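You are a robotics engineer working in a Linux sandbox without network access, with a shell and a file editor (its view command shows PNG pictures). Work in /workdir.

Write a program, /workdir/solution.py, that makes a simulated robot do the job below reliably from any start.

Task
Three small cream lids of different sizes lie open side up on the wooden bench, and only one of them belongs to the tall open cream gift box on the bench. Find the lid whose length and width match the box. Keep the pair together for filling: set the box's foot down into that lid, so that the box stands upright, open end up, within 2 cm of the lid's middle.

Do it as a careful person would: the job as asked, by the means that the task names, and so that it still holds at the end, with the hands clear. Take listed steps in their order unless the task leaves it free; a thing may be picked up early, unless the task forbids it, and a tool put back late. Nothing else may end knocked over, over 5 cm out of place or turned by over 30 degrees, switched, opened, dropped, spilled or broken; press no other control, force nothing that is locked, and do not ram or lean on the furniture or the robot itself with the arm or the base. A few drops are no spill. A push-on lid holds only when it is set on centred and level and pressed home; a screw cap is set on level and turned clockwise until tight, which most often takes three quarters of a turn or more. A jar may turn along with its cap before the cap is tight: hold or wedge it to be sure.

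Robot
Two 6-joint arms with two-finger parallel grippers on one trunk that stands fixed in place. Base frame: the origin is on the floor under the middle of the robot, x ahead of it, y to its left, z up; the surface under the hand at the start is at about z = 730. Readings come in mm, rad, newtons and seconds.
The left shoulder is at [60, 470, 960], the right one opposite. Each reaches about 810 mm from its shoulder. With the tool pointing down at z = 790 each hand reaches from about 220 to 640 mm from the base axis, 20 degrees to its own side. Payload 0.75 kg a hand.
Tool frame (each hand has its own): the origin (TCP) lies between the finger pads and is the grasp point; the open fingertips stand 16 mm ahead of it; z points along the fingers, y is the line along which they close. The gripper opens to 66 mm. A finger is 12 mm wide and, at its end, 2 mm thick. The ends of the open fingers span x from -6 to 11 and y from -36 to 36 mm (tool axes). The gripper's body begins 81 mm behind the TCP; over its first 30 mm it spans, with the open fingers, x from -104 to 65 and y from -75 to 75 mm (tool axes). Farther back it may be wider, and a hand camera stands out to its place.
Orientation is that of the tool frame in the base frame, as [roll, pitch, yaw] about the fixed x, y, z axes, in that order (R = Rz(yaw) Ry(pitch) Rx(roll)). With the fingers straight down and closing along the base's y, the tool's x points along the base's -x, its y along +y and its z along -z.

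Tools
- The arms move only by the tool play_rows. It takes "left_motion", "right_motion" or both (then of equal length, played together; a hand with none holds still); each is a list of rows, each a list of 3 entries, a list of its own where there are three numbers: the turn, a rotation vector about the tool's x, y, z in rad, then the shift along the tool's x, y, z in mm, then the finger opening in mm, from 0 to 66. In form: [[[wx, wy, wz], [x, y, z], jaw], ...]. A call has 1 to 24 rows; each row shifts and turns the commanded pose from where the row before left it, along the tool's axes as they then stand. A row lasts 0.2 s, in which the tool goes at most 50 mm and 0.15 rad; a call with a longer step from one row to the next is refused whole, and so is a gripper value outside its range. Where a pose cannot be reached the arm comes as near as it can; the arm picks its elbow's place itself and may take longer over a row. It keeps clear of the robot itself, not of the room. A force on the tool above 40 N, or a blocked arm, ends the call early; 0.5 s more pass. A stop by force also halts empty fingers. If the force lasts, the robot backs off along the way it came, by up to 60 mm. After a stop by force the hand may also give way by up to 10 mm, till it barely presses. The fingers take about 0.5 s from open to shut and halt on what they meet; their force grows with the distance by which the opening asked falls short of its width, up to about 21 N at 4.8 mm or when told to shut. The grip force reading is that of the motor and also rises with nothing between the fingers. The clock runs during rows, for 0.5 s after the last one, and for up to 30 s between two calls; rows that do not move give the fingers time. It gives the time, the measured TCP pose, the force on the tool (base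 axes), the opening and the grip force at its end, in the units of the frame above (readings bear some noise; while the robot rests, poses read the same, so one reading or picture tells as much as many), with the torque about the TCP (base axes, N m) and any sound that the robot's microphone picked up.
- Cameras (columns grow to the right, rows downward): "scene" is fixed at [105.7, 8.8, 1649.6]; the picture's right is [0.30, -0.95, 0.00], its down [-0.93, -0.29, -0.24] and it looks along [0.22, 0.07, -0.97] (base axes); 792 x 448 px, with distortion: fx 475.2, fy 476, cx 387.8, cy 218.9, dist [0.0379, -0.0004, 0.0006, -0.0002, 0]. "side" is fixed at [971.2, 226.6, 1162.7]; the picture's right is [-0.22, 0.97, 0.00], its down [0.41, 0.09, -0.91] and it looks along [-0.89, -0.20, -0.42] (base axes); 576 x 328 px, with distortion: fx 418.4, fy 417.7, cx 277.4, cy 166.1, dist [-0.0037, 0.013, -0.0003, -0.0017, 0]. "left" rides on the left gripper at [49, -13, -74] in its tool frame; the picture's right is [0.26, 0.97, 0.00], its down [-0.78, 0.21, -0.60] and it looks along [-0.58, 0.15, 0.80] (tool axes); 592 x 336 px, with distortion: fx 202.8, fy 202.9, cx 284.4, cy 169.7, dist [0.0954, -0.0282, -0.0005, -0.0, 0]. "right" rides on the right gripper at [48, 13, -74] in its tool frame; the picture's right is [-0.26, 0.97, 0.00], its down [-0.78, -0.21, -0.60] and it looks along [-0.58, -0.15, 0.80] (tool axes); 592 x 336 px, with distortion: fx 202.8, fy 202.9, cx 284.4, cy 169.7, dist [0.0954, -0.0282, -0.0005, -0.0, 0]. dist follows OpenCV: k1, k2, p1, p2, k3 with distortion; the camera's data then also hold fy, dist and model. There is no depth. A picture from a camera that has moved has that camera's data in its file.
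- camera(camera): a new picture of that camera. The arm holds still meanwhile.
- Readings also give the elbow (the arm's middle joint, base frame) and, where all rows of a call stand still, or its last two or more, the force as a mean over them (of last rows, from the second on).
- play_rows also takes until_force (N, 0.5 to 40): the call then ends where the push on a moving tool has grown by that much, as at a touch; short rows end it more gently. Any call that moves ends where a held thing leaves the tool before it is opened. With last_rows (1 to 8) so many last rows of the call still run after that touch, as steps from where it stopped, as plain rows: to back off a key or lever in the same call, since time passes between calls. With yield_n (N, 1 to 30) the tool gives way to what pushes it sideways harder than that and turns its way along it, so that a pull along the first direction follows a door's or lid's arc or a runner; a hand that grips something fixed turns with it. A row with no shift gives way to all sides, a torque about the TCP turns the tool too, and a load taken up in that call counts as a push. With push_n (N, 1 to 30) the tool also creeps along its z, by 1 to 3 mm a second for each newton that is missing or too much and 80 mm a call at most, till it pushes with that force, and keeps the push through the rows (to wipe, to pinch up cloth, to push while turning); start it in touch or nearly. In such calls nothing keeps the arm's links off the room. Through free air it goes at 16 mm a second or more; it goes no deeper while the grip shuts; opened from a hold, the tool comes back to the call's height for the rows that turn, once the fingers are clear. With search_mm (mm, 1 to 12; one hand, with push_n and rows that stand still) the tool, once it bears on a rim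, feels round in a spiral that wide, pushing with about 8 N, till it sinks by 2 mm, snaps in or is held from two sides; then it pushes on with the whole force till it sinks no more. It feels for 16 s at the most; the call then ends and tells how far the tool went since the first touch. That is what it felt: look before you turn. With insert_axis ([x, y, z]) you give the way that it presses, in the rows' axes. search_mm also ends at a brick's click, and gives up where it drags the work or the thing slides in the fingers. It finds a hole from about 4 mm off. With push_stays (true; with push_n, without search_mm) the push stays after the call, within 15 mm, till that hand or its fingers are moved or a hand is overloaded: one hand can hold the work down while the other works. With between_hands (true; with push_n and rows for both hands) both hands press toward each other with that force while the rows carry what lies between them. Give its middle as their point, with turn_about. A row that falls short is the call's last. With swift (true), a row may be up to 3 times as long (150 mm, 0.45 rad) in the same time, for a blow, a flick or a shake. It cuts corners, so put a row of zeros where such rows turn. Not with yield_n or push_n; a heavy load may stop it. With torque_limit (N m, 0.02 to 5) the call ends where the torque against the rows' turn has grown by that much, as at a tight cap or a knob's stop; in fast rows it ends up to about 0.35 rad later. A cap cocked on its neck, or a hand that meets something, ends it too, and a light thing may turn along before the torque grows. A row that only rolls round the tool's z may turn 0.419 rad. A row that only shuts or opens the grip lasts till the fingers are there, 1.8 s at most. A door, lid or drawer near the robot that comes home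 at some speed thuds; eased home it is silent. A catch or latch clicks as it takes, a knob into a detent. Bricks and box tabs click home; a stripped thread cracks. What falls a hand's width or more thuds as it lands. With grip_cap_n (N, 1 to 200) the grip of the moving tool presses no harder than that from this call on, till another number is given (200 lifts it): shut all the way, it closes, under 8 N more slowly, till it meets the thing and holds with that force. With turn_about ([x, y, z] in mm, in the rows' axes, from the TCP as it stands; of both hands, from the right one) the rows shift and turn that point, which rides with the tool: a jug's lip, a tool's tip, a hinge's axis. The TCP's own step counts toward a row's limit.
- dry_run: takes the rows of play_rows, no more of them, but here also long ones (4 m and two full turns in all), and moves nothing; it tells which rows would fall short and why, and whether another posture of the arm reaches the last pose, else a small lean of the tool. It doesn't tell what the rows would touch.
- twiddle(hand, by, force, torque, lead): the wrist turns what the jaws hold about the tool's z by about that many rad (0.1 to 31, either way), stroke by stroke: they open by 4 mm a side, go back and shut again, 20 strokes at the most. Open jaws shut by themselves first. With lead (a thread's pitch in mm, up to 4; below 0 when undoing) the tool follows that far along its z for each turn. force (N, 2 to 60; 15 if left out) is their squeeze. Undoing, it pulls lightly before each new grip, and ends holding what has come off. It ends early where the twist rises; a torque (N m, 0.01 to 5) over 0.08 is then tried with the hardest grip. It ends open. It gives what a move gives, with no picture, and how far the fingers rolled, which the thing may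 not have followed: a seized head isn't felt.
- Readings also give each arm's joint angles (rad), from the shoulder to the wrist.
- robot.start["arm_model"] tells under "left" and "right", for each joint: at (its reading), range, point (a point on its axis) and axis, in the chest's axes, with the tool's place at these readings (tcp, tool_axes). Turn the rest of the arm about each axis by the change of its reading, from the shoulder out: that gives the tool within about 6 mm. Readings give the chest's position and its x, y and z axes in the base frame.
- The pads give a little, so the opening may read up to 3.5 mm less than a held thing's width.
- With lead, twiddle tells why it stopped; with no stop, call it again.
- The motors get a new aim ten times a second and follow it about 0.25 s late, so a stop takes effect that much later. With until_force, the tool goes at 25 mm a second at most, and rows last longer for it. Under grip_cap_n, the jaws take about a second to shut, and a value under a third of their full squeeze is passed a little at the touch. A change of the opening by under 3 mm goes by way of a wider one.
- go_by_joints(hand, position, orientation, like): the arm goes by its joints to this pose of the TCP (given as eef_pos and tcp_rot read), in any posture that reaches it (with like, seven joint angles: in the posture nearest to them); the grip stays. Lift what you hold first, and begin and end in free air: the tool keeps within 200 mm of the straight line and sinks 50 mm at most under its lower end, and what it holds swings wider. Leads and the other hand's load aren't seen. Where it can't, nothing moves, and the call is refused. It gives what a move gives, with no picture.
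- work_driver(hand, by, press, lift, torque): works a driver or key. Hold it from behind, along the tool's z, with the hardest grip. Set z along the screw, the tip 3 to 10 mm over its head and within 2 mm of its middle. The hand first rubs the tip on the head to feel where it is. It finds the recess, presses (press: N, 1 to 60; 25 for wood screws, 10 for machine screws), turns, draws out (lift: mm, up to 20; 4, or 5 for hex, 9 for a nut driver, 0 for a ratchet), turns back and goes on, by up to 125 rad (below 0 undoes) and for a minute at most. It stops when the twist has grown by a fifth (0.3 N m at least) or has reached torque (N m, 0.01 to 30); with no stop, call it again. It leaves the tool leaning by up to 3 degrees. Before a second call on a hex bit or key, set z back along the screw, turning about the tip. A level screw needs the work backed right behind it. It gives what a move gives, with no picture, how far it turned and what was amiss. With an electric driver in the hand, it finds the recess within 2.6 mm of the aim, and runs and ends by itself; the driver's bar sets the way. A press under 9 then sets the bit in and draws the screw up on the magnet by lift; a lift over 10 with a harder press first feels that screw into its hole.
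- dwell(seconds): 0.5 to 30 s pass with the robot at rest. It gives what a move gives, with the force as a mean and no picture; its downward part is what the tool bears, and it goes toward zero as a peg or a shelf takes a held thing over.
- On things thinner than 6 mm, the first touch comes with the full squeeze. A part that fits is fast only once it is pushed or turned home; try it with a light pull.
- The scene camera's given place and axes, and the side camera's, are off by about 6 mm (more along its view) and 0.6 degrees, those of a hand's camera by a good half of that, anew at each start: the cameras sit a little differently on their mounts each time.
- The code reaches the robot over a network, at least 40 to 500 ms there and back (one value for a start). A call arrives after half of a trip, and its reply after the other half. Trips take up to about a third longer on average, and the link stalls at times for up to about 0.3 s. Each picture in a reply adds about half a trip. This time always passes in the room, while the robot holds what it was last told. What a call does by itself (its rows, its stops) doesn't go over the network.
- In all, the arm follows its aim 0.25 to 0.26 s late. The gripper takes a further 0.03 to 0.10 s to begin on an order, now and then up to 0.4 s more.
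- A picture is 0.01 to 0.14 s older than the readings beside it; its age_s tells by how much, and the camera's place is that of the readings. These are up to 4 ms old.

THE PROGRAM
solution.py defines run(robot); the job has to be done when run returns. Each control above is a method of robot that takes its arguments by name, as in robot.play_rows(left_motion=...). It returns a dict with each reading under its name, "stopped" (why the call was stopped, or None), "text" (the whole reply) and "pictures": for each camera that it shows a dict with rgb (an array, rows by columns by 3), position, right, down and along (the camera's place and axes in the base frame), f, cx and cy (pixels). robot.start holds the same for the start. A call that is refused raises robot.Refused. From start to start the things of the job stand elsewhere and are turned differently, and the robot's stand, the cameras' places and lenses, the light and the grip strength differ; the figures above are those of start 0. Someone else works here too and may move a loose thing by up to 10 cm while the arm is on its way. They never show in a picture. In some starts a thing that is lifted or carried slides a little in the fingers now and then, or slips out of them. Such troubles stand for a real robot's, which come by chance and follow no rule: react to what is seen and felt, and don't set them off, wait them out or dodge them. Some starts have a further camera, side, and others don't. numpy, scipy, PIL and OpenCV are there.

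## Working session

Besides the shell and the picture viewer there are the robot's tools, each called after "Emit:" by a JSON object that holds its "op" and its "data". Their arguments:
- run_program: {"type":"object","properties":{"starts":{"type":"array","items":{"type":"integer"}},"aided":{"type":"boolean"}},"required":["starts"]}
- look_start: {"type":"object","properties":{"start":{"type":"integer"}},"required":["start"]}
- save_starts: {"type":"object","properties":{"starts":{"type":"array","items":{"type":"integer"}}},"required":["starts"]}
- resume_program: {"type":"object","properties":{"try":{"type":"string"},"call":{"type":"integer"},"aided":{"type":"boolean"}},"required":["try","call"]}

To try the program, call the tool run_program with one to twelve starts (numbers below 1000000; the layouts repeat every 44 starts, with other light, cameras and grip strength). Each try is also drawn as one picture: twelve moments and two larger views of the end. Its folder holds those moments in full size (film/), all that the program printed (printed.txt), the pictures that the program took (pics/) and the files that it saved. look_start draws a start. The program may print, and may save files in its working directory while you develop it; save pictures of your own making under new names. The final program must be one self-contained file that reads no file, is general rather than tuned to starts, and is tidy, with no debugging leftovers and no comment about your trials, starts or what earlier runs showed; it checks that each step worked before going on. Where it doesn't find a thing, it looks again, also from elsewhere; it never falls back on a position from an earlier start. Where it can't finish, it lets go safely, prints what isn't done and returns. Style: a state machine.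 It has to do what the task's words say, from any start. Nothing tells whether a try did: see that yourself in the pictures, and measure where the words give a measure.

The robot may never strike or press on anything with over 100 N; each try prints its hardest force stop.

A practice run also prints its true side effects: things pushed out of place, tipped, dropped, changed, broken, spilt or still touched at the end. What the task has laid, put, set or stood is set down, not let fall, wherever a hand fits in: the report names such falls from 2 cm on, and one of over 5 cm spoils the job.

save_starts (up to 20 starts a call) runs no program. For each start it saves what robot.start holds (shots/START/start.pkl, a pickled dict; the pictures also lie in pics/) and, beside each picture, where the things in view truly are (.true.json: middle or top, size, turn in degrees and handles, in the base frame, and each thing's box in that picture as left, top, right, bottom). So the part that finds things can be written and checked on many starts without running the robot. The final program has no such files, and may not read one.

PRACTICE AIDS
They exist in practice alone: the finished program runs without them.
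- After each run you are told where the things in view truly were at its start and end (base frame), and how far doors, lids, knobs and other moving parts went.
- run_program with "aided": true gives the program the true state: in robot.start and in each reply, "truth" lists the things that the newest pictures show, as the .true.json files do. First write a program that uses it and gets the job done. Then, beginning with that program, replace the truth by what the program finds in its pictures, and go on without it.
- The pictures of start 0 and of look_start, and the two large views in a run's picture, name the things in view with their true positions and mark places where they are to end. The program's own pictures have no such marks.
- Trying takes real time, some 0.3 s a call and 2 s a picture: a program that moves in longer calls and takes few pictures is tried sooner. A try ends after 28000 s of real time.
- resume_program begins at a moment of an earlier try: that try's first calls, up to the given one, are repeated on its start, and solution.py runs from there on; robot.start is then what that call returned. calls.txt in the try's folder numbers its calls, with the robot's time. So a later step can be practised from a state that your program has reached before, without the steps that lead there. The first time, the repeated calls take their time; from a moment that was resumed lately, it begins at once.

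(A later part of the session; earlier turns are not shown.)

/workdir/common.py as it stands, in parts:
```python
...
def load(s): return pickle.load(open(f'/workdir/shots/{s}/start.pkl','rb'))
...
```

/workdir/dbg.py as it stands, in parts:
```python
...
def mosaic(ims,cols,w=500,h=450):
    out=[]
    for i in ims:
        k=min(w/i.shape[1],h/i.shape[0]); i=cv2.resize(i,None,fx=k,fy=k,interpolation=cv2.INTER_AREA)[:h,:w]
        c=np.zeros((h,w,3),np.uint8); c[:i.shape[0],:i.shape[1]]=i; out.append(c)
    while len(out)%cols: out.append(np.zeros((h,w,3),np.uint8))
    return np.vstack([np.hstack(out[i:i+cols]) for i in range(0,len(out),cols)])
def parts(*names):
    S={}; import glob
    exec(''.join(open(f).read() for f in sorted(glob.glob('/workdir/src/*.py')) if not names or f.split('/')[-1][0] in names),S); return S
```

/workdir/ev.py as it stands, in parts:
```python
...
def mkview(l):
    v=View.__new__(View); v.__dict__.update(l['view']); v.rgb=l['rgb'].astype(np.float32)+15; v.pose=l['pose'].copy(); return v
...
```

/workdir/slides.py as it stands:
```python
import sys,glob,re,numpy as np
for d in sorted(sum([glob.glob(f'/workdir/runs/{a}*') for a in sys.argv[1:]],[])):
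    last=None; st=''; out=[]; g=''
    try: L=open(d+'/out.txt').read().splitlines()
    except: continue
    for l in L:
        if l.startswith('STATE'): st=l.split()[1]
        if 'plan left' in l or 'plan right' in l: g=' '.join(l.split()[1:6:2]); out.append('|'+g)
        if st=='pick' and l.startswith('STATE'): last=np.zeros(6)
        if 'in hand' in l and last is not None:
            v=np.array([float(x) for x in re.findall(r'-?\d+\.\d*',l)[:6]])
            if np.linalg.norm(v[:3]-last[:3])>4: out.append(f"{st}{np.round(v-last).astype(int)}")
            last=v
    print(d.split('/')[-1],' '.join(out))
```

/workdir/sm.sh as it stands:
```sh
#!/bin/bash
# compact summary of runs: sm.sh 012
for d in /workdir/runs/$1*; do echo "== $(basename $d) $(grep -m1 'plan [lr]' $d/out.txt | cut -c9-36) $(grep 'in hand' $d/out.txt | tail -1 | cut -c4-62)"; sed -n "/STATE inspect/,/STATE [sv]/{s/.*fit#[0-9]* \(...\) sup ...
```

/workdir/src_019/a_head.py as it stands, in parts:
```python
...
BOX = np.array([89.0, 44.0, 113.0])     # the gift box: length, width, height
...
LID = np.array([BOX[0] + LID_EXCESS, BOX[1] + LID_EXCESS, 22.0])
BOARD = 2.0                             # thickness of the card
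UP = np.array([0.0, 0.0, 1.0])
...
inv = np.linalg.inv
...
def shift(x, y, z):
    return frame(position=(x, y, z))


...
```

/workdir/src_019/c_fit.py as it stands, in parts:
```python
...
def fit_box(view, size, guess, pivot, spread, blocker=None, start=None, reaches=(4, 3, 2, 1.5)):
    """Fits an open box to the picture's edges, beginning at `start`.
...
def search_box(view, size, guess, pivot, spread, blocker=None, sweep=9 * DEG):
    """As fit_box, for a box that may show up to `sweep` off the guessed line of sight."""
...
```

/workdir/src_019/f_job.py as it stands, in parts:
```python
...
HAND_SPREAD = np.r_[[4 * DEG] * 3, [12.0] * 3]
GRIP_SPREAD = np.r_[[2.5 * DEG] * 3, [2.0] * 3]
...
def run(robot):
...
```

Emit:
{"op": "run_program", "data": {"starts": [25,26,27,28,29,30,31], "aided": true}}

```text
start 25: the program ran to its end; ended at 126 s after 57 calls; force stops 0; side effects: none; picture: runs/020_start25/film.png
truly, at the start (base frame, mm): wide gift box middle [426.0, 49.0, 786.0], turned -45.0 degrees; wide gift box lid middle [533.0, -24.0, 741.0], turned 26.0 degrees; slim gift box lid middle [320.0, 235.0, 741.0], turned -45.0 degrees; front right blank near short wall middle [453.0, 233.0, 731.0], turned to 0.0 degrees (shut 0.0, open 90.0); front left blank near short wall middle [338.0, 348.0, 731.0], turned to 0.0 degrees (shut 0.0, open 90.0); box blank middle [502.0, 276.0, 731.0], turned -49.0 degrees; front right blank left long wall middle [463.0, 321.0, 731.0], turned to 0.0 degrees (shut 0.0, open 90.0); maroon gift box lid middle [433.0, -62.0, 736.0], turned -45.0 degrees; front left blank right long wall middle [427.0, 356.0, 731.0], turned to 0.0 degrees (shut 0.0, open 90.0); front right blank right long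 wall middle [541.0, 230.0, 731.0], turned to 0.0 degrees (shut 0.0, open 90.0); box blank middle [382.0, 396.0, 731.0], turned -42.0 degrees; front right blank far short wall middle [551.0, 318.0, 731.0], turned to 0.0 degrees (shut 0.0, open 90.0); taped tray middle [605.0, 159.0, 739.0], turned -41.0 degrees; front left blank left long wall middle [337.0, 436.0, 731.0], turned to 0.0 degrees (shut 0.0, open 90.0); front left blank far short wall middle [425.0, 444.0, 731.0], turned to 0.0 degrees (shut 0.0, open 90.0); rear right blank near short wall middle [588.0, 367.0, 731.0], turned to 0.0 degrees (shut 0.0, open 90.0)
truly, at the end (base frame, mm): wide gift box middle [536.0, -16.0, 788.0], turned 25.0 degrees; wide gift box lid middle [536.0, -15.0, 741.0], turned 25.0 degrees; batch card middle [233.0, 502.0, 731.0], turned -45.0 degrees; front left blank left long wall middle [337.0, 436.0, 731.0], turned to 0.0 degrees (shut 0.0, open 90.0); bone folder middle [329.0, 591.0, 733.0], turned -37.0 degrees; box blank middle [382.0, 396.0, 731.0], turned -42.0 degrees; front left blank near short wall middle [338.0, 348.0, 731.0], turned to 0.0 degrees (shut 0.0, open 90.0); front left blank far short wall middle [425.0, 444.0, 731.0], turned to 0.0 degrees (shut 0.0, open 90.0); front left blank right long wall middle [427.0, 356.0, 731.0], turned to 0.0 degrees (shut 0.0, open 90.0); ink pad middle [170.0, 650.0, 738.0], turned -45.0 degrees; top bench blank near short wall middle [493.0, 504.0, 735.0], turned to -0.0 degrees (shut 0.0, open 90.0); middle bench blank near short wall middle [491.0, 506.0, 733.0], turned to 0.0 degrees (shut 0.0, open 90.0); bottom bench blank near short wall middle [492.0, 505.0, 731.0], turned to 0.0 degrees (shut 0.0, open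 90.0); slim gift box lid middle [320.0, 235.0, 741.0], turned -45.0 degrees; front right blank left long wall middle [463.0, 321.0, 731.0], turned to 0.0 degrees (shut 0.0, open 90.0); top bench blank left long wall middle [493.0, 593.0, 735.0], turned to -0.0 degrees (shut 0.0, open 90.0)
truly, parts that move: front right blank near short wall turns from 0 (shut) to 90 (open) degrees: 0 at the start, 0 to 0 on the way, 0 at the end; front left blank near short wall turns from 0 (shut) to 90 (open) degrees: 0 at the start, 0 to 0 on the way, 0 at the end; front right blank left long wall turns from 0 (shut) to 90 (open) degrees: 0 at the start, 0 to 0 on the way, 0 at the end; front left blank right long wall turns from 0 (shut) to 90 (open) degrees: 0 at the start, 0 to 0 on the way, 0 at the end; front right blank right long wall turns from 0 (shut) to 90 (open) degrees: 0 at the start, 0 to 0 on the way, 0 at the end; front right blank far short wall turns from 0 (shut) to 90 (open) degrees: 0 at the start, 0 to 0 on the way, 0 at the end; front left blank left long wall turns from 0 (shut) to 90 (open) degrees: 0 at the start, 0 to 0 on the way, 0 at the end; front left blank far short wall turns from 0 (shut) to 90 (open) degrees: 0 at the start, 0 to 0 on the way, 0 at the end
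Done: the box stands in its lid.
survey plan approach pick carry tilt measure enter seat release inspect verify

start 26: the program ran to its end; ended at 118 s after 53 calls; force stops 0; side effects: none; picture: runs/020_start26/film.png
truly, at the start (base frame, mm): wide gift box middle [294.0, 136.0, 786.0], turned -45.0 degrees; wide gift box lid middle [489.0, 88.0, 741.0], turned 137.0 degrees; maroon gift box lid middle [433.0, -62.0, 736.0], turned -45.0 degrees; front left blank near short wall middle [338.0, 348.0, 731.0], turned to 0.0 degrees (shut 0.0, open 90.0); box blank middle [382.0, 396.0, 731.0], turned -42.0 degrees; front left blank right long wall middle [427.0, 356.0, 731.0], turned to 0.0 degrees (shut 0.0, open 90.0); slim gift box lid middle [320.0, 235.0, 741.0], turned -45.0 degrees; front left blank left long wall middle [337.0, 436.0, 731.0], turned to 0.0 degrees (shut 0.0, open 90.0); front right blank left long wall middle [463.0, 321.0, 731.0], turned to 0.0 degrees (shut 0.0, open 90.0); front left blank far short wall middle [425.0, 444.0, 731.0], turned to 0.0 degrees (shut 0.0, open 90.0); front right blank near short wall middle [453.0, 233.0, 731.0], turned to 0.0 degrees (shut 0.0, open 90.0); box blank middle [502.0, 276.0, 731.0], turned -49.0 degrees; batch card middle [233.0, 502.0, 731.0], turned -45.0 degrees; front right blank far short wall middle [551.0, 318.0, 731.0], turned to 0.0 degrees (shut 0.0, open 90.0); top bench blank near short wall middle [493.0, 504.0, 735.0], turned to -0.0 degrees (shut 0.0, open 90.0); middle bench blank near short wall middle [491.0, 506.0, 733.0], turned to 0.0 degrees (shut 0.0, open 90.0)
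truly, at the end (base frame, mm): wide gift box middle [479.0, 90.0, 788.0], turned -44.0 degrees; wide gift box lid middle [479.0, 90.0, 741.0], turned 137.0 degrees; batch card middle [233.0, 502.0, 731.0], turned -45.0 degrees; front left blank left long wall middle [337.0, 436.0, 731.0], turned to 0.0 degrees (shut 0.0, open 90.0); bone folder middle [329.0, 591.0, 733.0], turned -37.0 degrees; box blank middle [382.0, 396.0, 731.0], turned -42.0 degrees; front left blank near short wall middle [338.0, 348.0, 731.0], turned to 0.0 degrees (shut 0.0, open 90.0); front left blank far short wall middle [425.0, 444.0, 731.0], turned to 0.0 degrees (shut 0.0, open 90.0); front left blank right long wall middle [427.0, 356.0, 731.0], turned to 0.0 degrees (shut 0.0, open 90.0); ink pad middle [170.0, 650.0, 738.0], turned -45.0 degrees; top bench blank near short wall middle [493.0, 504.0, 735.0], turned to -0.0 degrees (shut 0.0, open 90.0); middle bench blank near short wall middle [491.0, 506.0, 733.0], turned to 0.0 degrees (shut 0.0, open 90.0); bottom bench blank near short wall middle [492.0, 505.0, 731.0], turned to 0.0 degrees (shut 0.0, open 90.0); slim gift box lid middle [320.0, 235.0, 741.0], turned -45.0 degrees; front right blank left long wall middle [463.0, 321.0, 731.0], turned to 0.0 degrees (shut 0.0, open 90.0); top bench blank left long wall middle [493.0, 593.0, 735.0], turned to -0.0 degrees (shut 0.0, open 90.0)
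truly, parts that move: front left blank near short wall turns from 0 (shut) to 90 (open) degrees: 0 at the start, 0 to 0 on the way, 0 at the end; front left blank right long wall turns from 0 (shut) to 90 (open) degrees: 0 at the start, 0 to 0 on the way, 0 at the end; front left blank left long wall turns from 0 (shut) to 90 (open) degrees: 0 at the start, 0 to 0 on the way, 0 at the end; front right blank left long wall turns from 0 (shut) to 90 (open) degrees: 0 at the start, 0 to 0 on the way, 0 at the end; front left blank far short wall turns from 0 (shut) to 90 (open) degrees: 0 at the start, 0 to 0 on the way, 0 at the end; front right blank near short wall turns from 0 (shut) to 90 (open) degrees: 0 at the start, 0 to 0 on the way, 0 at the end; front right blank far short wall turns from 0 (shut) to 90 (open) degrees: 0 at the start, 0 to 0 on the way, 0 at the end; top bench blank near short wall turns from 0 (shut) to 90 (open) degrees: -0 at the start, -0 to -0 on the way, -0 at the end
Done: the box stands in its lid.
survey plan approach pick carry tilt measure enter seat release inspect verify

start 27: the program ran to its end; ended at 108 s after 54 calls; force stops 0; side effects: none; picture: runs/020_start27/film.png
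truly, at the start (base frame, mm): wide gift box middle [369.0, -55.0, 786.0], turned -45.0 degrees; wide gift box lid middle [514.0, -45.0, 741.0], turned 129.0 degrees; slim gift box lid middle [249.0, 164.0, 741.0], turned -45.0 degrees; maroon gift box lid middle [362.0, -133.0, 736.0], turned -45.0 degrees; front right blank near short wall middle [382.0, 162.0, 731.0], turned to 0.0 degrees (shut 0.0, open 90.0); front left blank near short wall middle [268.0, 277.0, 731.0], turned to 0.0 degrees (shut 0.0, open 90.0); box blank middle [431.0, 205.0, 731.0], turned -49.0 degrees; front right blank left long wall middle [392.0, 250.0, 731.0], turned to 0.0 degrees (shut 0.0, open 90.0); front left blank right long wall middle [356.0, 285.0, 731.0], turned to 0.0 degrees (shut 0.0, open 90.0); front right blank right long wall middle [471.0, 160.0, 731.0], turned to 0.0 degrees (shut 0.0, open 90.0); box blank middle [311.0, 325.0, 731.0], turned -42.0 degrees; front right blank far short wall middle [480.0, 248.0, 731.0], turned to 0.0 degrees (shut 0.0, open 90.0); taped tray middle [534.0, 88.0, 739.0], turned -41.0 degrees; front left blank left long wall middle [266.0, 365.0, 731.0], turned to 0.0 degrees (shut 0.0, open 90.0); front left blank far short wall middle [355.0, 374.0, 731.0], turned to 0.0 degrees (shut 0.0, open 90.0)
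truly, at the end (base frame, mm): wide gift box middle [499.0, -45.0, 788.0], turned -50.0 degrees; wide gift box lid middle [499.0, -46.0, 741.0], turned 130.0 degrees; bone folder middle [258.0, 520.0, 733.0], turned -37.0 degrees; front left blank left long wall middle [266.0, 365.0, 731.0], turned to 0.0 degrees (shut 0.0, open 90.0); batch card middle [163.0, 431.0, 731.0], turned -45.0 degrees; front left blank far short wall middle [355.0, 374.0, 731.0], turned to 0.0 degrees (shut 0.0, open 90.0); banded bundle of 20 blanks middle [375.0, 615.0, 750.0], turned -43.0 degrees; top bench blank near short wall middle [422.0, 433.0, 735.0], turned to -0.0 degrees (shut 0.0, open 90.0); middle bench blank near short wall middle [421.0, 435.0, 733.0], turned to 0.0 degrees (shut 0.0, open 90.0); box blank middle [311.0, 325.0, 731.0], turned -42.0 degrees; top bench blank left long wall middle [423.0, 522.0, 735.0], turned to -0.0 degrees (shut 0.0, open 90.0); box blank middle [467.0, 481.0, 735.0], turned -43.0 degrees; front left blank near short wall middle [268.0, 277.0, 731.0], turned to 0.0 degrees (shut 0.0, open 90.0); ink pad middle [99.0, 580.0, 738.0], turned -45.0 degrees; front left blank right long wall middle [356.0, 285.0, 731.0], turned to 0.0 degrees (shut 0.0, open 90.0); top bench blank right long wall middle [511.0, 440.0, 735.0], turned to -0.0 degrees (shut 0.0, open 90.0)
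truly, parts that move: front right blank near short wall turns from 0 (shut) to 90 (open) degrees: 0 at the start, 0 to 0 on the way, 0 at the end; front left blank near short wall turns from 0 (shut) to 90 (open) degrees: 0 at the start, 0 to 0 on the way, 0 at the end; front right blank left long wall turns from 0 (shut) to 90 (open) degrees: 0 at the start, 0 to 0 on the way, 0 at the end; front left blank right long wall turns from 0 (shut) to 90 (open) degrees: 0 at the start, 0 to 0 on the way, 0 at the end; front right blank right long wall turns from 0 (shut) to 90 (open) degrees: 0 at the start, 0 to 0 on the way, 0 at the end; front right blank far short wall turns from 0 (shut) to 90 (open) degrees: 0 at the start, 0 to 0 on the way, 0 at the end; front left blank left long wall turns from 0 (shut) to 90 (open) degrees: 0 at the start, 0 to 0 on the way, 0 at the end; front left blank far short wall turns from 0 (shut) to 90 (open) degrees: 0 at the start, 0 to 0 on the way, 0 at the end
Done: the box stands in its lid.
survey plan approach pick carry tilt measure enter seat release inspect verify

start 28: the program ran to its end; ended at 124 s after 56 calls; force stops 0; side effects: none; picture: runs/020_start28/film.png
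truly, at the start (base frame, mm): wide gift box middle [313.0, 43.0, 786.0], turned -45.0 degrees; wide gift box lid middle [520.0, -157.0, 741.0], turned 52.0 degrees; front right blank near short wall middle [418.0, 127.0, 731.0], turned to 0.0 degrees (shut 0.0, open 90.0); front right blank left long wall middle [427.0, 215.0, 731.0], turned to 0.0 degrees (shut 0.0, open 90.0); box blank middle [467.0, 170.0, 731.0], turned -49.0 degrees; slim gift box lid middle [285.0, 129.0, 741.0], turned -45.0 degrees; front left blank right long wall middle [391.0, 250.0, 731.0], turned to 0.0 degrees (shut 0.0, open 90.0); maroon gift box lid middle [398.0, -168.0, 736.0], turned -45.0 degrees; front right blank right long wall middle [506.0, 125.0, 731.0], turned to 0.0 degrees (shut 0.0, open 90.0); front left blank near short wall middle [303.0, 242.0, 731.0], turned to 0.0 degrees (shut 0.0, open 90.0); front right blank far short wall middle [516.0, 213.0, 731.0], turned to 0.0 degrees (shut 0.0, open 90.0); box blank middle [346.0, 290.0, 731.0], turned -42.0 degrees; front left blank far short wall middle [390.0, 338.0, 731.0], turned to 0.0 degrees (shut 0.0, open 90.0); taped tray middle [569.0, 53.0, 739.0], turned -41.0 degrees; rear right blank near short wall middle [553.0, 261.0, 731.0], turned to 0.0 degrees (shut 0.0, open 90.0); front left blank left long wall middle [302.0, 330.0, 731.0], turned to 0.0 degrees (shut 0.0, open 90.0)
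truly, at the end (base frame, mm): wide gift box middle [507.0, -156.0, 788.0], turned -128.0 degrees; wide gift box lid middle [508.0, -155.0, 741.0], turned 52.0 degrees; bone folder middle [293.0, 485.0, 733.0], turned -37.0 degrees; batch card middle [198.0, 396.0, 731.0], turned -45.0 degrees; banded bundle of 20 blanks middle [410.0, 580.0, 750.0], turned -43.0 degrees; front left blank left long wall middle [302.0, 330.0, 731.0], turned to 0.0 degrees (shut 0.0, open 90.0); ink pad middle [134.0, 544.0, 738.0], turned -45.0 degrees; front left blank far short wall middle [390.0, 338.0, 731.0], turned to 0.0 degrees (shut 0.0, open 90.0); top bench blank left long wall middle [458.0, 487.0, 735.0], turned to -0.0 degrees (shut 0.0, open 90.0); top bench blank near short wall middle [457.0, 398.0, 735.0], turned to -0.0 degrees (shut 0.0, open 90.0); middle bench blank near short wall middle [456.0, 400.0, 733.0], turned to 0.0 degrees (shut 0.0, open 90.0); box blank middle [346.0, 290.0, 731.0], turned -42.0 degrees; bottom bench blank near short wall middle [457.0, 399.0, 731.0], turned to 0.0 degrees (shut 0.0, open 90.0); box blank middle [502.0, 446.0, 735.0], turned -43.0 degrees; front left blank near short wall middle [303.0, 242.0, 731.0], turned to 0.0 degrees (shut 0.0, open 90.0); stay tape reel middle [254.0, 721.0, 739.0], turned -45.0 degrees
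truly, parts that move: front right blank near short wall turns from 0 (shut) to 90 (open) degrees: 0 at the start, 0 to 0 on the way, 0 at the end; front right blank left long wall turns from 0 (shut) to 90 (open) degrees: 0 at the start, 0 to 0 on the way, 0 at the end; front left blank right long wall turns from 0 (shut) to 90 (open) degrees: 0 at the start, 0 to 0 on the way, 0 at the end; front right blank right long wall turns from 0 (shut) to 90 (open) degrees: 0 at the start, 0 to 0 on the way, 0 at the end; front left blank near short wall turns from 0 (shut) to 90 (open) degrees: 0 at the start, 0 to 0 on the way, 0 at the end; front right blank far short wall turns from 0 (shut) to 90 (open) degrees: 0 at the start, 0 to 0 on the way, 0 at the end; front left blank far short wall turns from 0 (shut) to 90 (open) degrees: 0 at the start, 0 to 0 on the way, 0 at the end; rear right blank near short wall turns from 0 (shut) to 90 (open) degrees: 0 at the start, 0 to 0 on the way, 0 at the end
Done: the box stands in its lid.
survey plan approach pick carry tilt measure enter seat release inspect verify

start 29: the program ran to its end; ended at 162 s after 66 calls; force stops 0; side effects: none; picture: runs/020_start29/film.png
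truly, at the start (base frame, mm): wide gift box middle [448.0, -17.0, 786.0], turned -45.0 degrees; wide gift box lid middle [617.0, -117.0, 741.0], turned 94.0 degrees; slim gift box lid middle [320.0, 165.0, 741.0], turned -45.0 degrees; front right blank near short wall middle [453.0, 163.0, 731.0], turned to 0.0 degrees (shut 0.0, open 90.0); maroon gift box lid middle [433.0, -132.0, 736.0], turned -45.0 degrees; front left blank near short wall middle [338.0, 277.0, 731.0], turned to 0.0 degrees (shut 0.0, open 90.0); box blank middle [502.0, 205.0, 731.0], turned -49.0 degrees; front right blank left long wall middle [463.0, 251.0, 731.0], turned to 0.0 degrees (shut 0.0, open 90.0); front right blank right long wall middle [541.0, 160.0, 731.0], turned to 0.0 degrees (shut 0.0, open 90.0); front left blank right long wall middle [426.0, 285.0, 731.0], turned to 0.0 degrees (shut 0.0, open 90.0); box blank middle [382.0, 325.0, 731.0], turned -42.0 degrees; taped tray middle [605.0, 89.0, 739.0], turned -41.0 degrees; front right blank far short wall middle [551.0, 248.0, 731.0], turned to 0.0 degrees (shut 0.0, open 90.0); front left blank left long wall middle [337.0, 366.0, 731.0], turned to 0.0 degrees (shut 0.0, open 90.0); front left blank far short wall middle [425.0, 374.0, 731.0], turned to 0.0 degrees (shut 0.0, open 90.0); rear right blank near short wall middle [588.0, 296.0, 731.0], turned to 0.0 degrees (shut 0.0, open 90.0)
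truly, at the end (base frame, mm): wide gift box middle [604.0, -97.0, 788.0], turned -93.0 degrees; wide gift box lid middle [603.0, -97.0, 741.0], turned 87.0 degrees; batch card middle [233.0, 431.0, 731.0], turned -45.0 degrees; bone folder middle [328.0, 520.0, 733.0], turned -37.0 degrees; front left blank left long wall middle [337.0, 366.0, 731.0], turned to 0.0 degrees (shut 0.0, open 90.0); ink pad middle [169.0, 580.0, 738.0], turned -45.0 degrees; box blank middle [382.0, 325.0, 731.0], turned -42.0 degrees; front left blank far short wall middle [425.0, 374.0, 731.0], turned to 0.0 degrees (shut 0.0, open 90.0); banded bundle of 20 blanks middle [445.0, 615.0, 750.0], turned -43.0 degrees; front left blank near short wall middle [338.0, 277.0, 731.0], turned to 0.0 degrees (shut 0.0, open 90.0); top bench blank near short wall middle [493.0, 433.0, 735.0], turned to -0.0 degrees (shut 0.0, open 90.0); middle bench blank near short wall middle [491.0, 435.0, 733.0], turned to 0.0 degrees (shut 0.0, open 90.0); rubber stamp middle [120.0, 672.0, 769.0], turned -45.0 degrees; top bench blank left long wall middle [493.0, 522.0, 735.0], turned to -0.0 degrees (shut 0.0, open 90.0); bottom bench blank near short wall middle [492.0, 434.0, 731.0], turned to 0.0 degrees (shut 0.0, open 90.0); front left blank right long wall middle [426.0, 285.0, 731.0], turned to 0.0 degrees (shut 0.0, open 90.0)
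truly, parts that move: front right blank near short wall turns from 0 (shut) to 90 (open) degrees: 0 at the start, 0 to 0 on the way, 0 at the end; front left blank near short wall turns from 0 (shut) to 90 (open) degrees: 0 at the start, 0 to 0 on the way, 0 at the end; front right blank left long wall turns from 0 (shut) to 90 (open) degrees: 0 at the start, 0 to 0 on the way, 0 at the end; front right blank right long wall turns from 0 (shut) to 90 (open) degrees: 0 at the start, 0 to 0 on the way, 0 at the end; front left blank right long wall turns from 0 (shut) to 90 (open) degrees: 0 at the start, 0 to 0 on the way, 0 at the end; front right blank far short wall turns from 0 (shut) to 90 (open) degrees: 0 at the start, 0 to 0 on the way, 0 at the end; front left blank left long wall turns from 0 (shut) to 90 (open) degrees: 0 at the start, 0 to 0 on the way, 0 at the end; front left blank far short wall turns from 0 (shut) to 90 (open) degrees: 0 at the start, 0 to 0 on the way, 0 at the end
Done: the box stands in its lid.
survey plan approach pick carry tilt measure enter seat release inspect verify

start 30: the program ran to its end; ended at 136 s after 55 calls; force stops 0; side effects: none; picture: runs/020_start30/film.png
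truly, at the start (base frame, mm): wide gift box middle [408.0, 49.0, 786.0], turned -45.0 degrees; wide gift box lid middle [472.0, -57.0, 741.0], turned 119.0 degrees; front right blank left long wall middle [427.0, 215.0, 731.0], turned to 0.0 degrees (shut 0.0, open 90.0); front right blank near short wall middle [418.0, 127.0, 731.0], turned to 0.0 degrees (shut 0.0, open 90.0); front left blank right long wall middle [391.0, 250.0, 731.0], turned to 0.0 degrees (shut 0.0, open 90.0); box blank middle [467.0, 170.0, 731.0], turned -49.0 degrees; slim gift box lid middle [285.0, 129.0, 741.0], turned -45.0 degrees; front left blank near short wall middle [303.0, 242.0, 731.0], turned to 0.0 degrees (shut 0.0, open 90.0); box blank middle [346.0, 290.0, 731.0], turned -42.0 degrees; front right blank right long wall middle [506.0, 124.0, 731.0], turned to 0.0 degrees (shut 0.0, open 90.0); front right blank far short wall middle [516.0, 212.0, 731.0], turned to 0.0 degrees (shut 0.0, open 90.0); maroon gift box lid middle [398.0, -168.0, 736.0], turned -45.0 degrees; front left blank far short wall middle [390.0, 338.0, 731.0], turned to 0.0 degrees (shut 0.0, open 90.0); front left blank left long wall middle [302.0, 330.0, 731.0], turned to 0.0 degrees (shut 0.0, open 90.0); rear right blank near short wall middle [553.0, 261.0, 731.0], turned to 0.0 degrees (shut 0.0, open 90.0); taped tray middle [569.0, 53.0, 739.0], turned -41.0 degrees
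truly, at the end (base frame, mm): wide gift box middle [459.0, -49.0, 788.0], turned -61.0 degrees; wide gift box lid middle [459.0, -49.0, 741.0], turned 119.0 degrees; bone folder middle [293.0, 485.0, 733.0], turned -37.0 degrees; batch card middle [198.0, 396.0, 731.0], turned -45.0 degrees; banded bundle of 20 blanks middle [410.0, 580.0, 750.0], turned -43.0 degrees; front left blank left long wall middle [302.0, 330.0, 731.0], turned to 0.0 degrees (shut 0.0, open 90.0); ink pad middle [134.0, 544.0, 738.0], turned -45.0 degrees; top bench blank left long wall middle [458.0, 486.0, 735.0], turned to -0.0 degrees (shut 0.0, open 90.0); front left blank far short wall middle [390.0, 338.0, 731.0], turned to 0.0 degrees (shut 0.0, open 90.0); middle bench blank left long wall middle [460.0, 488.0, 733.0], turned to 0.0 degrees (shut 0.0, open 90.0); top bench blank near short wall middle [458.0, 398.0, 735.0], turned to -0.0 degrees (shut 0.0, open 90.0); middle bench blank near short wall middle [456.0, 399.0, 733.0], turned to 0.0 degrees (shut 0.0, open 90.0); bottom bench blank near short wall middle [457.0, 399.0, 731.0], turned to 0.0 degrees (shut 0.0, open 90.0); box blank middle [346.0, 290.0, 731.0], turned -42.0 degrees; box blank middle [502.0, 445.0, 735.0], turned -43.0 degrees; stay tape reel middle [255.0, 721.0, 739.0], turned -45.0 degrees
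truly, parts that move: front right blank left long wall turns from 0 (shut) to 90 (open) degrees: 0 at the start, 0 to 0 on the way, 0 at the end; front right blank near short wall turns from 0 (shut) to 90 (open) degrees: 0 at the start, 0 to 0 on the way, 0 at the end; front left blank right long wall turns from 0 (shut) to 90 (open) degrees: 0 at the start, 0 to 0 on the way, 0 at the end; front left blank near short wall turns from 0 (shut) to 90 (open) degrees: 0 at the start, 0 to 0 on the way, 0 at the end; front right blank right long wall turns from 0 (shut) to 90 (open) degrees: 0 at the start, 0 to 0 on the way, 0 at the end; front right blank far short wall turns from 0 (shut) to 90 (open) degrees: 0 at the start, 0 to 0 on the way, 0 at the end; front left blank far short wall turns from 0 (shut) to 90 (open) degrees: 0 at the start, 0 to 0 on the way, 0 at the end; front left blank left long wall turns from 0 (shut) to 90 (open) degrees: 0 at the start, 0 to 0 on the way, 0 at the end
Done: the box stands in its lid.
survey plan approach pick carry tilt measure enter seat release inspect verify

start 31: the program ran to its end; ended at 102 s after 53 calls; force stops 0; side effects: none; picture: runs/020_start31/film.png
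truly, at the start (base frame, mm): wide gift box middle [334.0, -17.0, 786.0], turned -45.0 degrees; wide gift box lid middle [576.0, -61.0, 741.0], turned 154.0 degrees; maroon gift box lid middle [469.0, -168.0, 736.0], turned -45.0 degrees; slim gift box lid middle [355.0, 129.0, 741.0], turned -45.0 degrees; front left blank near short wall middle [374.0, 242.0, 731.0], turned to 0.0 degrees (shut 0.0, open 90.0); front right blank near short wall middle [488.0, 127.0, 731.0], turned to 0.0 degrees (shut 0.0, open 90.0); front left blank right long wall middle [462.0, 250.0, 731.0], turned to 0.0 degrees (shut 0.0, open 90.0); box blank middle [417.0, 290.0, 731.0], turned -42.0 degrees; front right blank left long wall middle [498.0, 215.0, 731.0], turned to 0.0 degrees (shut 0.0, open 90.0); front left blank left long wall middle [372.0, 330.0, 731.0], turned to 0.0 degrees (shut 0.0, open 90.0); box blank middle [537.0, 170.0, 731.0], turned -49.0 degrees
truly, at the end (base frame, mm): wide gift box middle [584.0, -78.0, 788.0], turned -27.0 degrees; wide gift box lid middle [583.0, -78.0, 741.0], turned 153.0 degrees; ink pad middle [205.0, 544.0, 738.0], turned -45.0 degrees; batch card middle [269.0, 396.0, 731.0], turned -45.0 degrees; bone folder middle [364.0, 485.0, 733.0], turned -37.0 degrees; rubber stamp middle [155.0, 636.0, 769.0], turned -45.0 degrees; front left blank left long wall middle [372.0, 330.0, 731.0], turned to 0.0 degrees (shut 0.0, open 90.0); banded bundle of 20 blanks middle [481.0, 580.0, 750.0], turned -43.0 degrees; front left blank far short wall middle [461.0, 338.0, 731.0], turned to 0.0 degrees (shut 0.0, open 90.0); box blank middle [417.0, 290.0, 731.0], turned -42.0 degrees; stay tape reel middle [325.0, 721.0, 739.0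], turned -45.0 degrees; top bench blank left long wall middle [529.0, 487.0, 735.0], turned to -0.0 degrees (shut 0.0, open 90.0); front left blank near short wall middle [374.0, 242.0, 731.0], turned to 0.0 degrees (shut 0.0, open 90.0); top bench blank near short wall middle [528.0, 398.0, 735.0], turned to -0.0 degrees (shut 0.0, open 90.0); middle bench blank near short wall middle [527.0, 400.0, 733.0], turned to 0.0 degrees (shut 0.0, open 90.0); front left blank right long wall middle [462.0, 250.0, 731.0], turned to 0.0 degrees (shut 0.0, open 90.0)
truly, parts that move: front left blank near short wall turns from 0 (shut) to 90 (open) degrees: 0 at the start, 0 to 0 on the way, 0 at the end; front right blank near short wall turns from 0 (shut) to 90 (open) degrees: 0 at the start, 0 to 0 on the way, 0 at the end; front left blank right long wall turns from 0 (shut) to 90 (open) degrees: 0 at the start, 0 to 0 on the way, 0 at the end; front right blank left long wall turns from 0 (shut) to 90 (open) degrees: 0 at the start, 0 to 0 on the way, 0 at the end; front left blank left long wall turns from 0 (shut) to 90 (open) degrees: 0 at the start, 0 to 0 on the way, 0 at the end; front left blank far short wall turns from 0 (shut) to 90 (open) degrees: 0 at the start, 0 to 0 on the way, 0 at the end; top bench blank left long wall turns from 0 (shut) to 90 (open) degrees: -0 at the start, -0 to -0 on the way, -0 at the end; top bench blank near short wall turns from 0 (shut) to 90 (open) degrees: -0 at the start, -0 to -0 on the way, -0 at the end
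Done: the box stands in its lid.
survey plan approach pick carry tilt measure enter seat release inspect verify
```

```bash
cd /workdir; ./sm.sh 020 | awk '/^INSPECT/{printf " %s",$0; next}{printf "\n%s",$0}' | sed 's/INSPECT //g'; echo; python3 slides.py 018 019 020 | tr -s ' '
```

```text
== 020_start25 left width 2.0 lean 30 [-43. in hand True [ 0.2 -1.8 -0.2] [-0.4 -0.1  0.5] width 0.9
measure enter inset [2.6 3.8] depth -21.8 rpy [-18.5 11.3 1.5] ERR [-1.2 0.9 -0.1] m0.7/28
seat release inset [-9.6 -6.1] depth 18.6 rpy [-0.5 0.1 -0.5]  box 0.81 56 lid 0.24 7 box 0.78 51 lid 0.83 23
== 020_start26 left width 44.0 lean 10 [ 0. in hand True [-0.4  0.1  5.1] [ 0.2 -1.  -0. ] width 42.6
measure enter inset [6.6 6.1] depth -24.9 rpy [19.2 -9.7 1. ] ERR [-0.4 -1.9 0.1] m10.2/50
seat release inset [ -8.6 -10.8] depth 17.2 rpy [ 0.2 1. -0.3]  box 0.88 48 lid 0.90 25
== 020_start27 left width 44.0 lean 30 [-24 in hand True [-1.  -1.  -1.8] [ 0.1 -2.2 -1.1] width 42.9
measure enter inset [7. 9.6] depth -21.9 rpy [ 18.7 -10.8 -3.4] ERR [-0.6 1.2 -0.3] m5.7/28
seat release inset [ -9.1 -10.7] depth 21.5 rpy [0.1 0.1 0.3]  box 0.87 42 lid 0.87 33
== 020_start28 right width 44.0 lean 10 [ 0 in hand True [-1.6  0.8  5.7] [ 0.3 -0.4  0.2] width 42.7
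measure enter inset [7.3 7.6] depth -24.1 rpy [-17.4 -12.6 0.7] ERR [-1.1 -1.2 1.8] m7.5/51
seat release inset [ -7.1 -11.2] depth 19.6 rpy [-0. -0.6 0.1]  box 0.75 49 lid 0.00 0 box 0.77 58 lid 0.71 20
== 020_start29 right width 2.0 lean 30 [-43 in hand True [0.4 2.  1.8] [-4.5 -0.9  1.5] width 0.8
measure enter inset [13.4 5.5] depth -13.2 rpy [-18.3 11.2 -0.3] ERR [1.5 1.5 1.2] m64.5/29 m13.1/27 m17.6/51 m22.1/54 m9.0/76 m5.6/27
seat release inset [-12.2 -8.8] depth 21.7 rpy [-0.4 -0.1 0.3]  box 0.69 23 lid 0.50 9
== 020_start30 left width 44.0 lean 30 [ 0. in hand True [-1.2  1.2  1.5] [-0.5 -0.9 -0. ] width 42.8
measure enter inset [13. 5.6] depth -25.4 rpy [ 19.2 -11.1 0.8] ERR [-0. -0.9 0.4] m3.1/28
seat release inset [-6. -9.1] depth 15.1 rpy [ 0.1 -0.7 -0.2]  box 0.77 36 lid 0.79 22
== 020_start31 right width 2.0 lean 30 [-43 in hand True [0.2 1.  0. ] [ 0.3  0.2 -0. ] width 0.8
measure enter inset [21.5 7.5] depth -20.6 rpy [18.5 12.2 1.5] ERR [ 0.3 -0.3 0.2] m1.4/51
seat release inset [-10.7 -7.6] depth 20.1 rpy [0.5 0. 0. ]  box 0.85 60 lid 0.83 17
018_start19 |right 44.0 40
019_start24 |left 44.0 30
020_start25 |left 2.0 30
020_start26 |left 44.0 10 pick[0 0 5 0 0 0]
020_start27 |left 44.0 30
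020_start28 |right 44.0 10 carry[ 0 0 6 0 -1 0]
020_start29 |right 2.0 30 carry[ 0 4 3 -2 -1 0]
020_start30 |left 44.0 30
020_start31 |right 2.0 30
```

```bash
cd /workdir && python3 - <<'E'
import cv2,dbg,re
ims=[]
for r in ('020_start25','020_start28','020_start29','019_start24'):
    t=open(f'runs/{r}/out.txt').read().split('STATE inspect')[1]; L=[l for l in t.splitlines() if 'fit#' in l][:2]; print(r,*L,sep='\n')
    for l in L: ims.append(cv2.imread(f'runs/{r}/fit{int(re.search(r"#(\d+)",l)[1]):02d}.jpg'))
cv2.imwrite('v/a.png',dbg.mosaic(ims,4,380,380))
E
```

```text
020_start25
   fit#15 box sup 0.81 n 56 d [ -3.6 -10.1   1.9] [-0.6  0.4  1. ]
   fit#16 lid sup 0.24 n 7 d [-0.2  1.   1.2] [-1.5  1.4 -1.3]
020_start28
   fit#15 box sup 0.75 n 49 d [-2.5  7.6  2.8] [0.8 0.4 1. ]
   fit#16 lid sup 0.00 n 0 d [-0. -0. -0.] [ 0.  0. -0.]
020_start29
   fit#21 box sup 0.69 n 23 d [-10.8  14.    3.5] [2.  1.8 0.6]
   fit#22 lid sup 0.50 n 9 d [ 0.5 -1.2  0.9] [ 2.1  0.6 -0.3]
019_start24
   fit#15 box sup 0.91 n 53 d [ 1.5  2.9 -0.1] [ 0.4 -0.4  0.7]
   fit#16 lid sup 0.61 n 21 d [ 1.5 -0.1 -0.8] [-0.3  0.2 -0.1]
```

View /workdir/v/a.png

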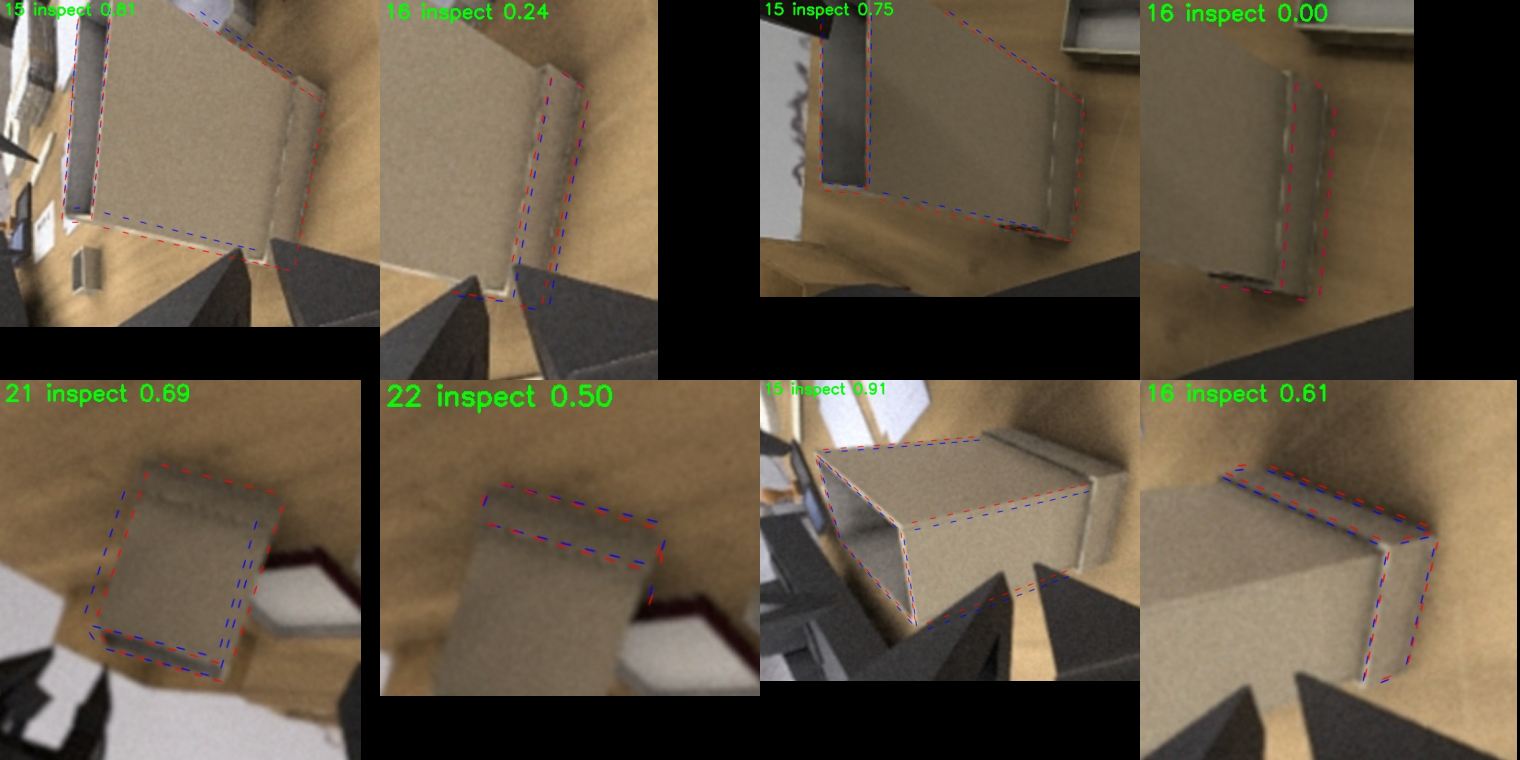

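```bash
cd /workdir && cat > t_insp.py <<'E'
import pickle,sys,glob,numpy as np,dbg
from multiprocessing import Pool
from ev import mkview
S=dbg.parts(); globals().update(S)
def check(view,lid):
    up=shift(0,0,LID[2])
    box=search_box(view,BOX-(LID[2]-BOARD)*UP,lid@up,view.eye,HAND_SPREAD/2)
    pose=box.pose@inv(up)
    l=fit_box(view,LID,pose,pose[:3,3],GRIP_SPREAD*SC,(pose,BOX-4),reaches=RE)
    return box.support,l.support,l.pieces
SC=np.array([.4,.4,.4,1,1,1]); RE=(4,3,2,1.5)
def one(run):
    L=pickle.load(open(run+'/log.pkl','rb')); F=[l for l in L if l['kind']=='fit']; P=[];N=[]
    for a,b in zip(F,F[1:]):
        if a['state']=='inspect' and a['args'][0][2]>50: P.append(check(mkview(a),a['args'][1]@shift(0,0,-2 if a['args'][0][2]>100 else -22)))
        if b['state']=='measure' and a['args'][0][2]<50<b['args'][0][2] and a['call']==b['call']: N.append(check(mkview(b),b['fit'][0]@shift(0,0,-2)))
    f=lambda R:' '.join('%.2f/%.2f/%.0f'%r for r in R)
    return f'{run[5:]} + {f(P)}   - {f(N)}'
with Pool(4) as Q: print('\n'.join(Q.map(one,sorted(sum([glob.glob(f'runs/{a}*') for a in sys.argv[1:]],[])))))
E
python3 t_insp.py 018 019 020
```

```text
018_start19 + 0.84/0.87/19   - 0.67/0.46/13 0.85/0.68/13
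019_start24 + 0.88/0.64/21   - 0.60/0.31/6 0.53/0.43/16
020_start25 + 0.84/0.79/13 0.86/0.83/22   - 0.83/0.56/19 0.79/0.60/23
020_start26 + 0.80/0.91/25   - 0.72/0.19/5 0.71/0.50/17
020_start27 + 0.80/0.83/31   - 0.57/0.30/9 0.71/0.30/9
020_start28 + 0.78/0.00/0 0.79/0.78/20   - 0.78/0.35/13 0.79/0.49/17
020_start29 + 0.65/0.52/8   - 0.72/0.25/4 0.86/0.36/10 0.54/0.42/6 0.68/0.28/4
020_start30 + 0.79/0.80/23   - 0.77/0.26/10 0.66/0.13/4
020_start31 + 0.80/0.83/17   - 0.72/0.52/17 0.92/0.41/11
```

```bash
cd /workdir && ls && wc -l src/*.py && cat build.sh
```

```text
__pycache__
build.sh
common.py
dbg.py
devtail.py
edit.py
ev.py
ev2.py
jl.py
kin.py
lag.py
pics
reach.py
runs
shots
show.py
slides.py
sm.sh
solution.py
src
src_011
src_012
src_015
src_019
start0
stops.py
t16.py
t_det.py
t_fit.py
t_fuse.py
t_fv.py
t_held.py
t_insp.py
t_look.py
t_one.py
t_pair.py
t_plan.py
t_seam.py
t_tip.py
t_tip2.py
v
zoom.py
   96 src/a_head.py
  118 src/b_vision.py
  205 src/c_fit.py
  227 src/d_arm.py
  154 src/e_plan.py
  361 src/f_job.py
 1161 total
#!/bin/bash
cd /workdir; cat src/*.py > solution.py; [ "$1" = final ] || cat devtail.py >> solution.py; python3 -c "import ast;ast.parse(open('solution.py').read())"
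```

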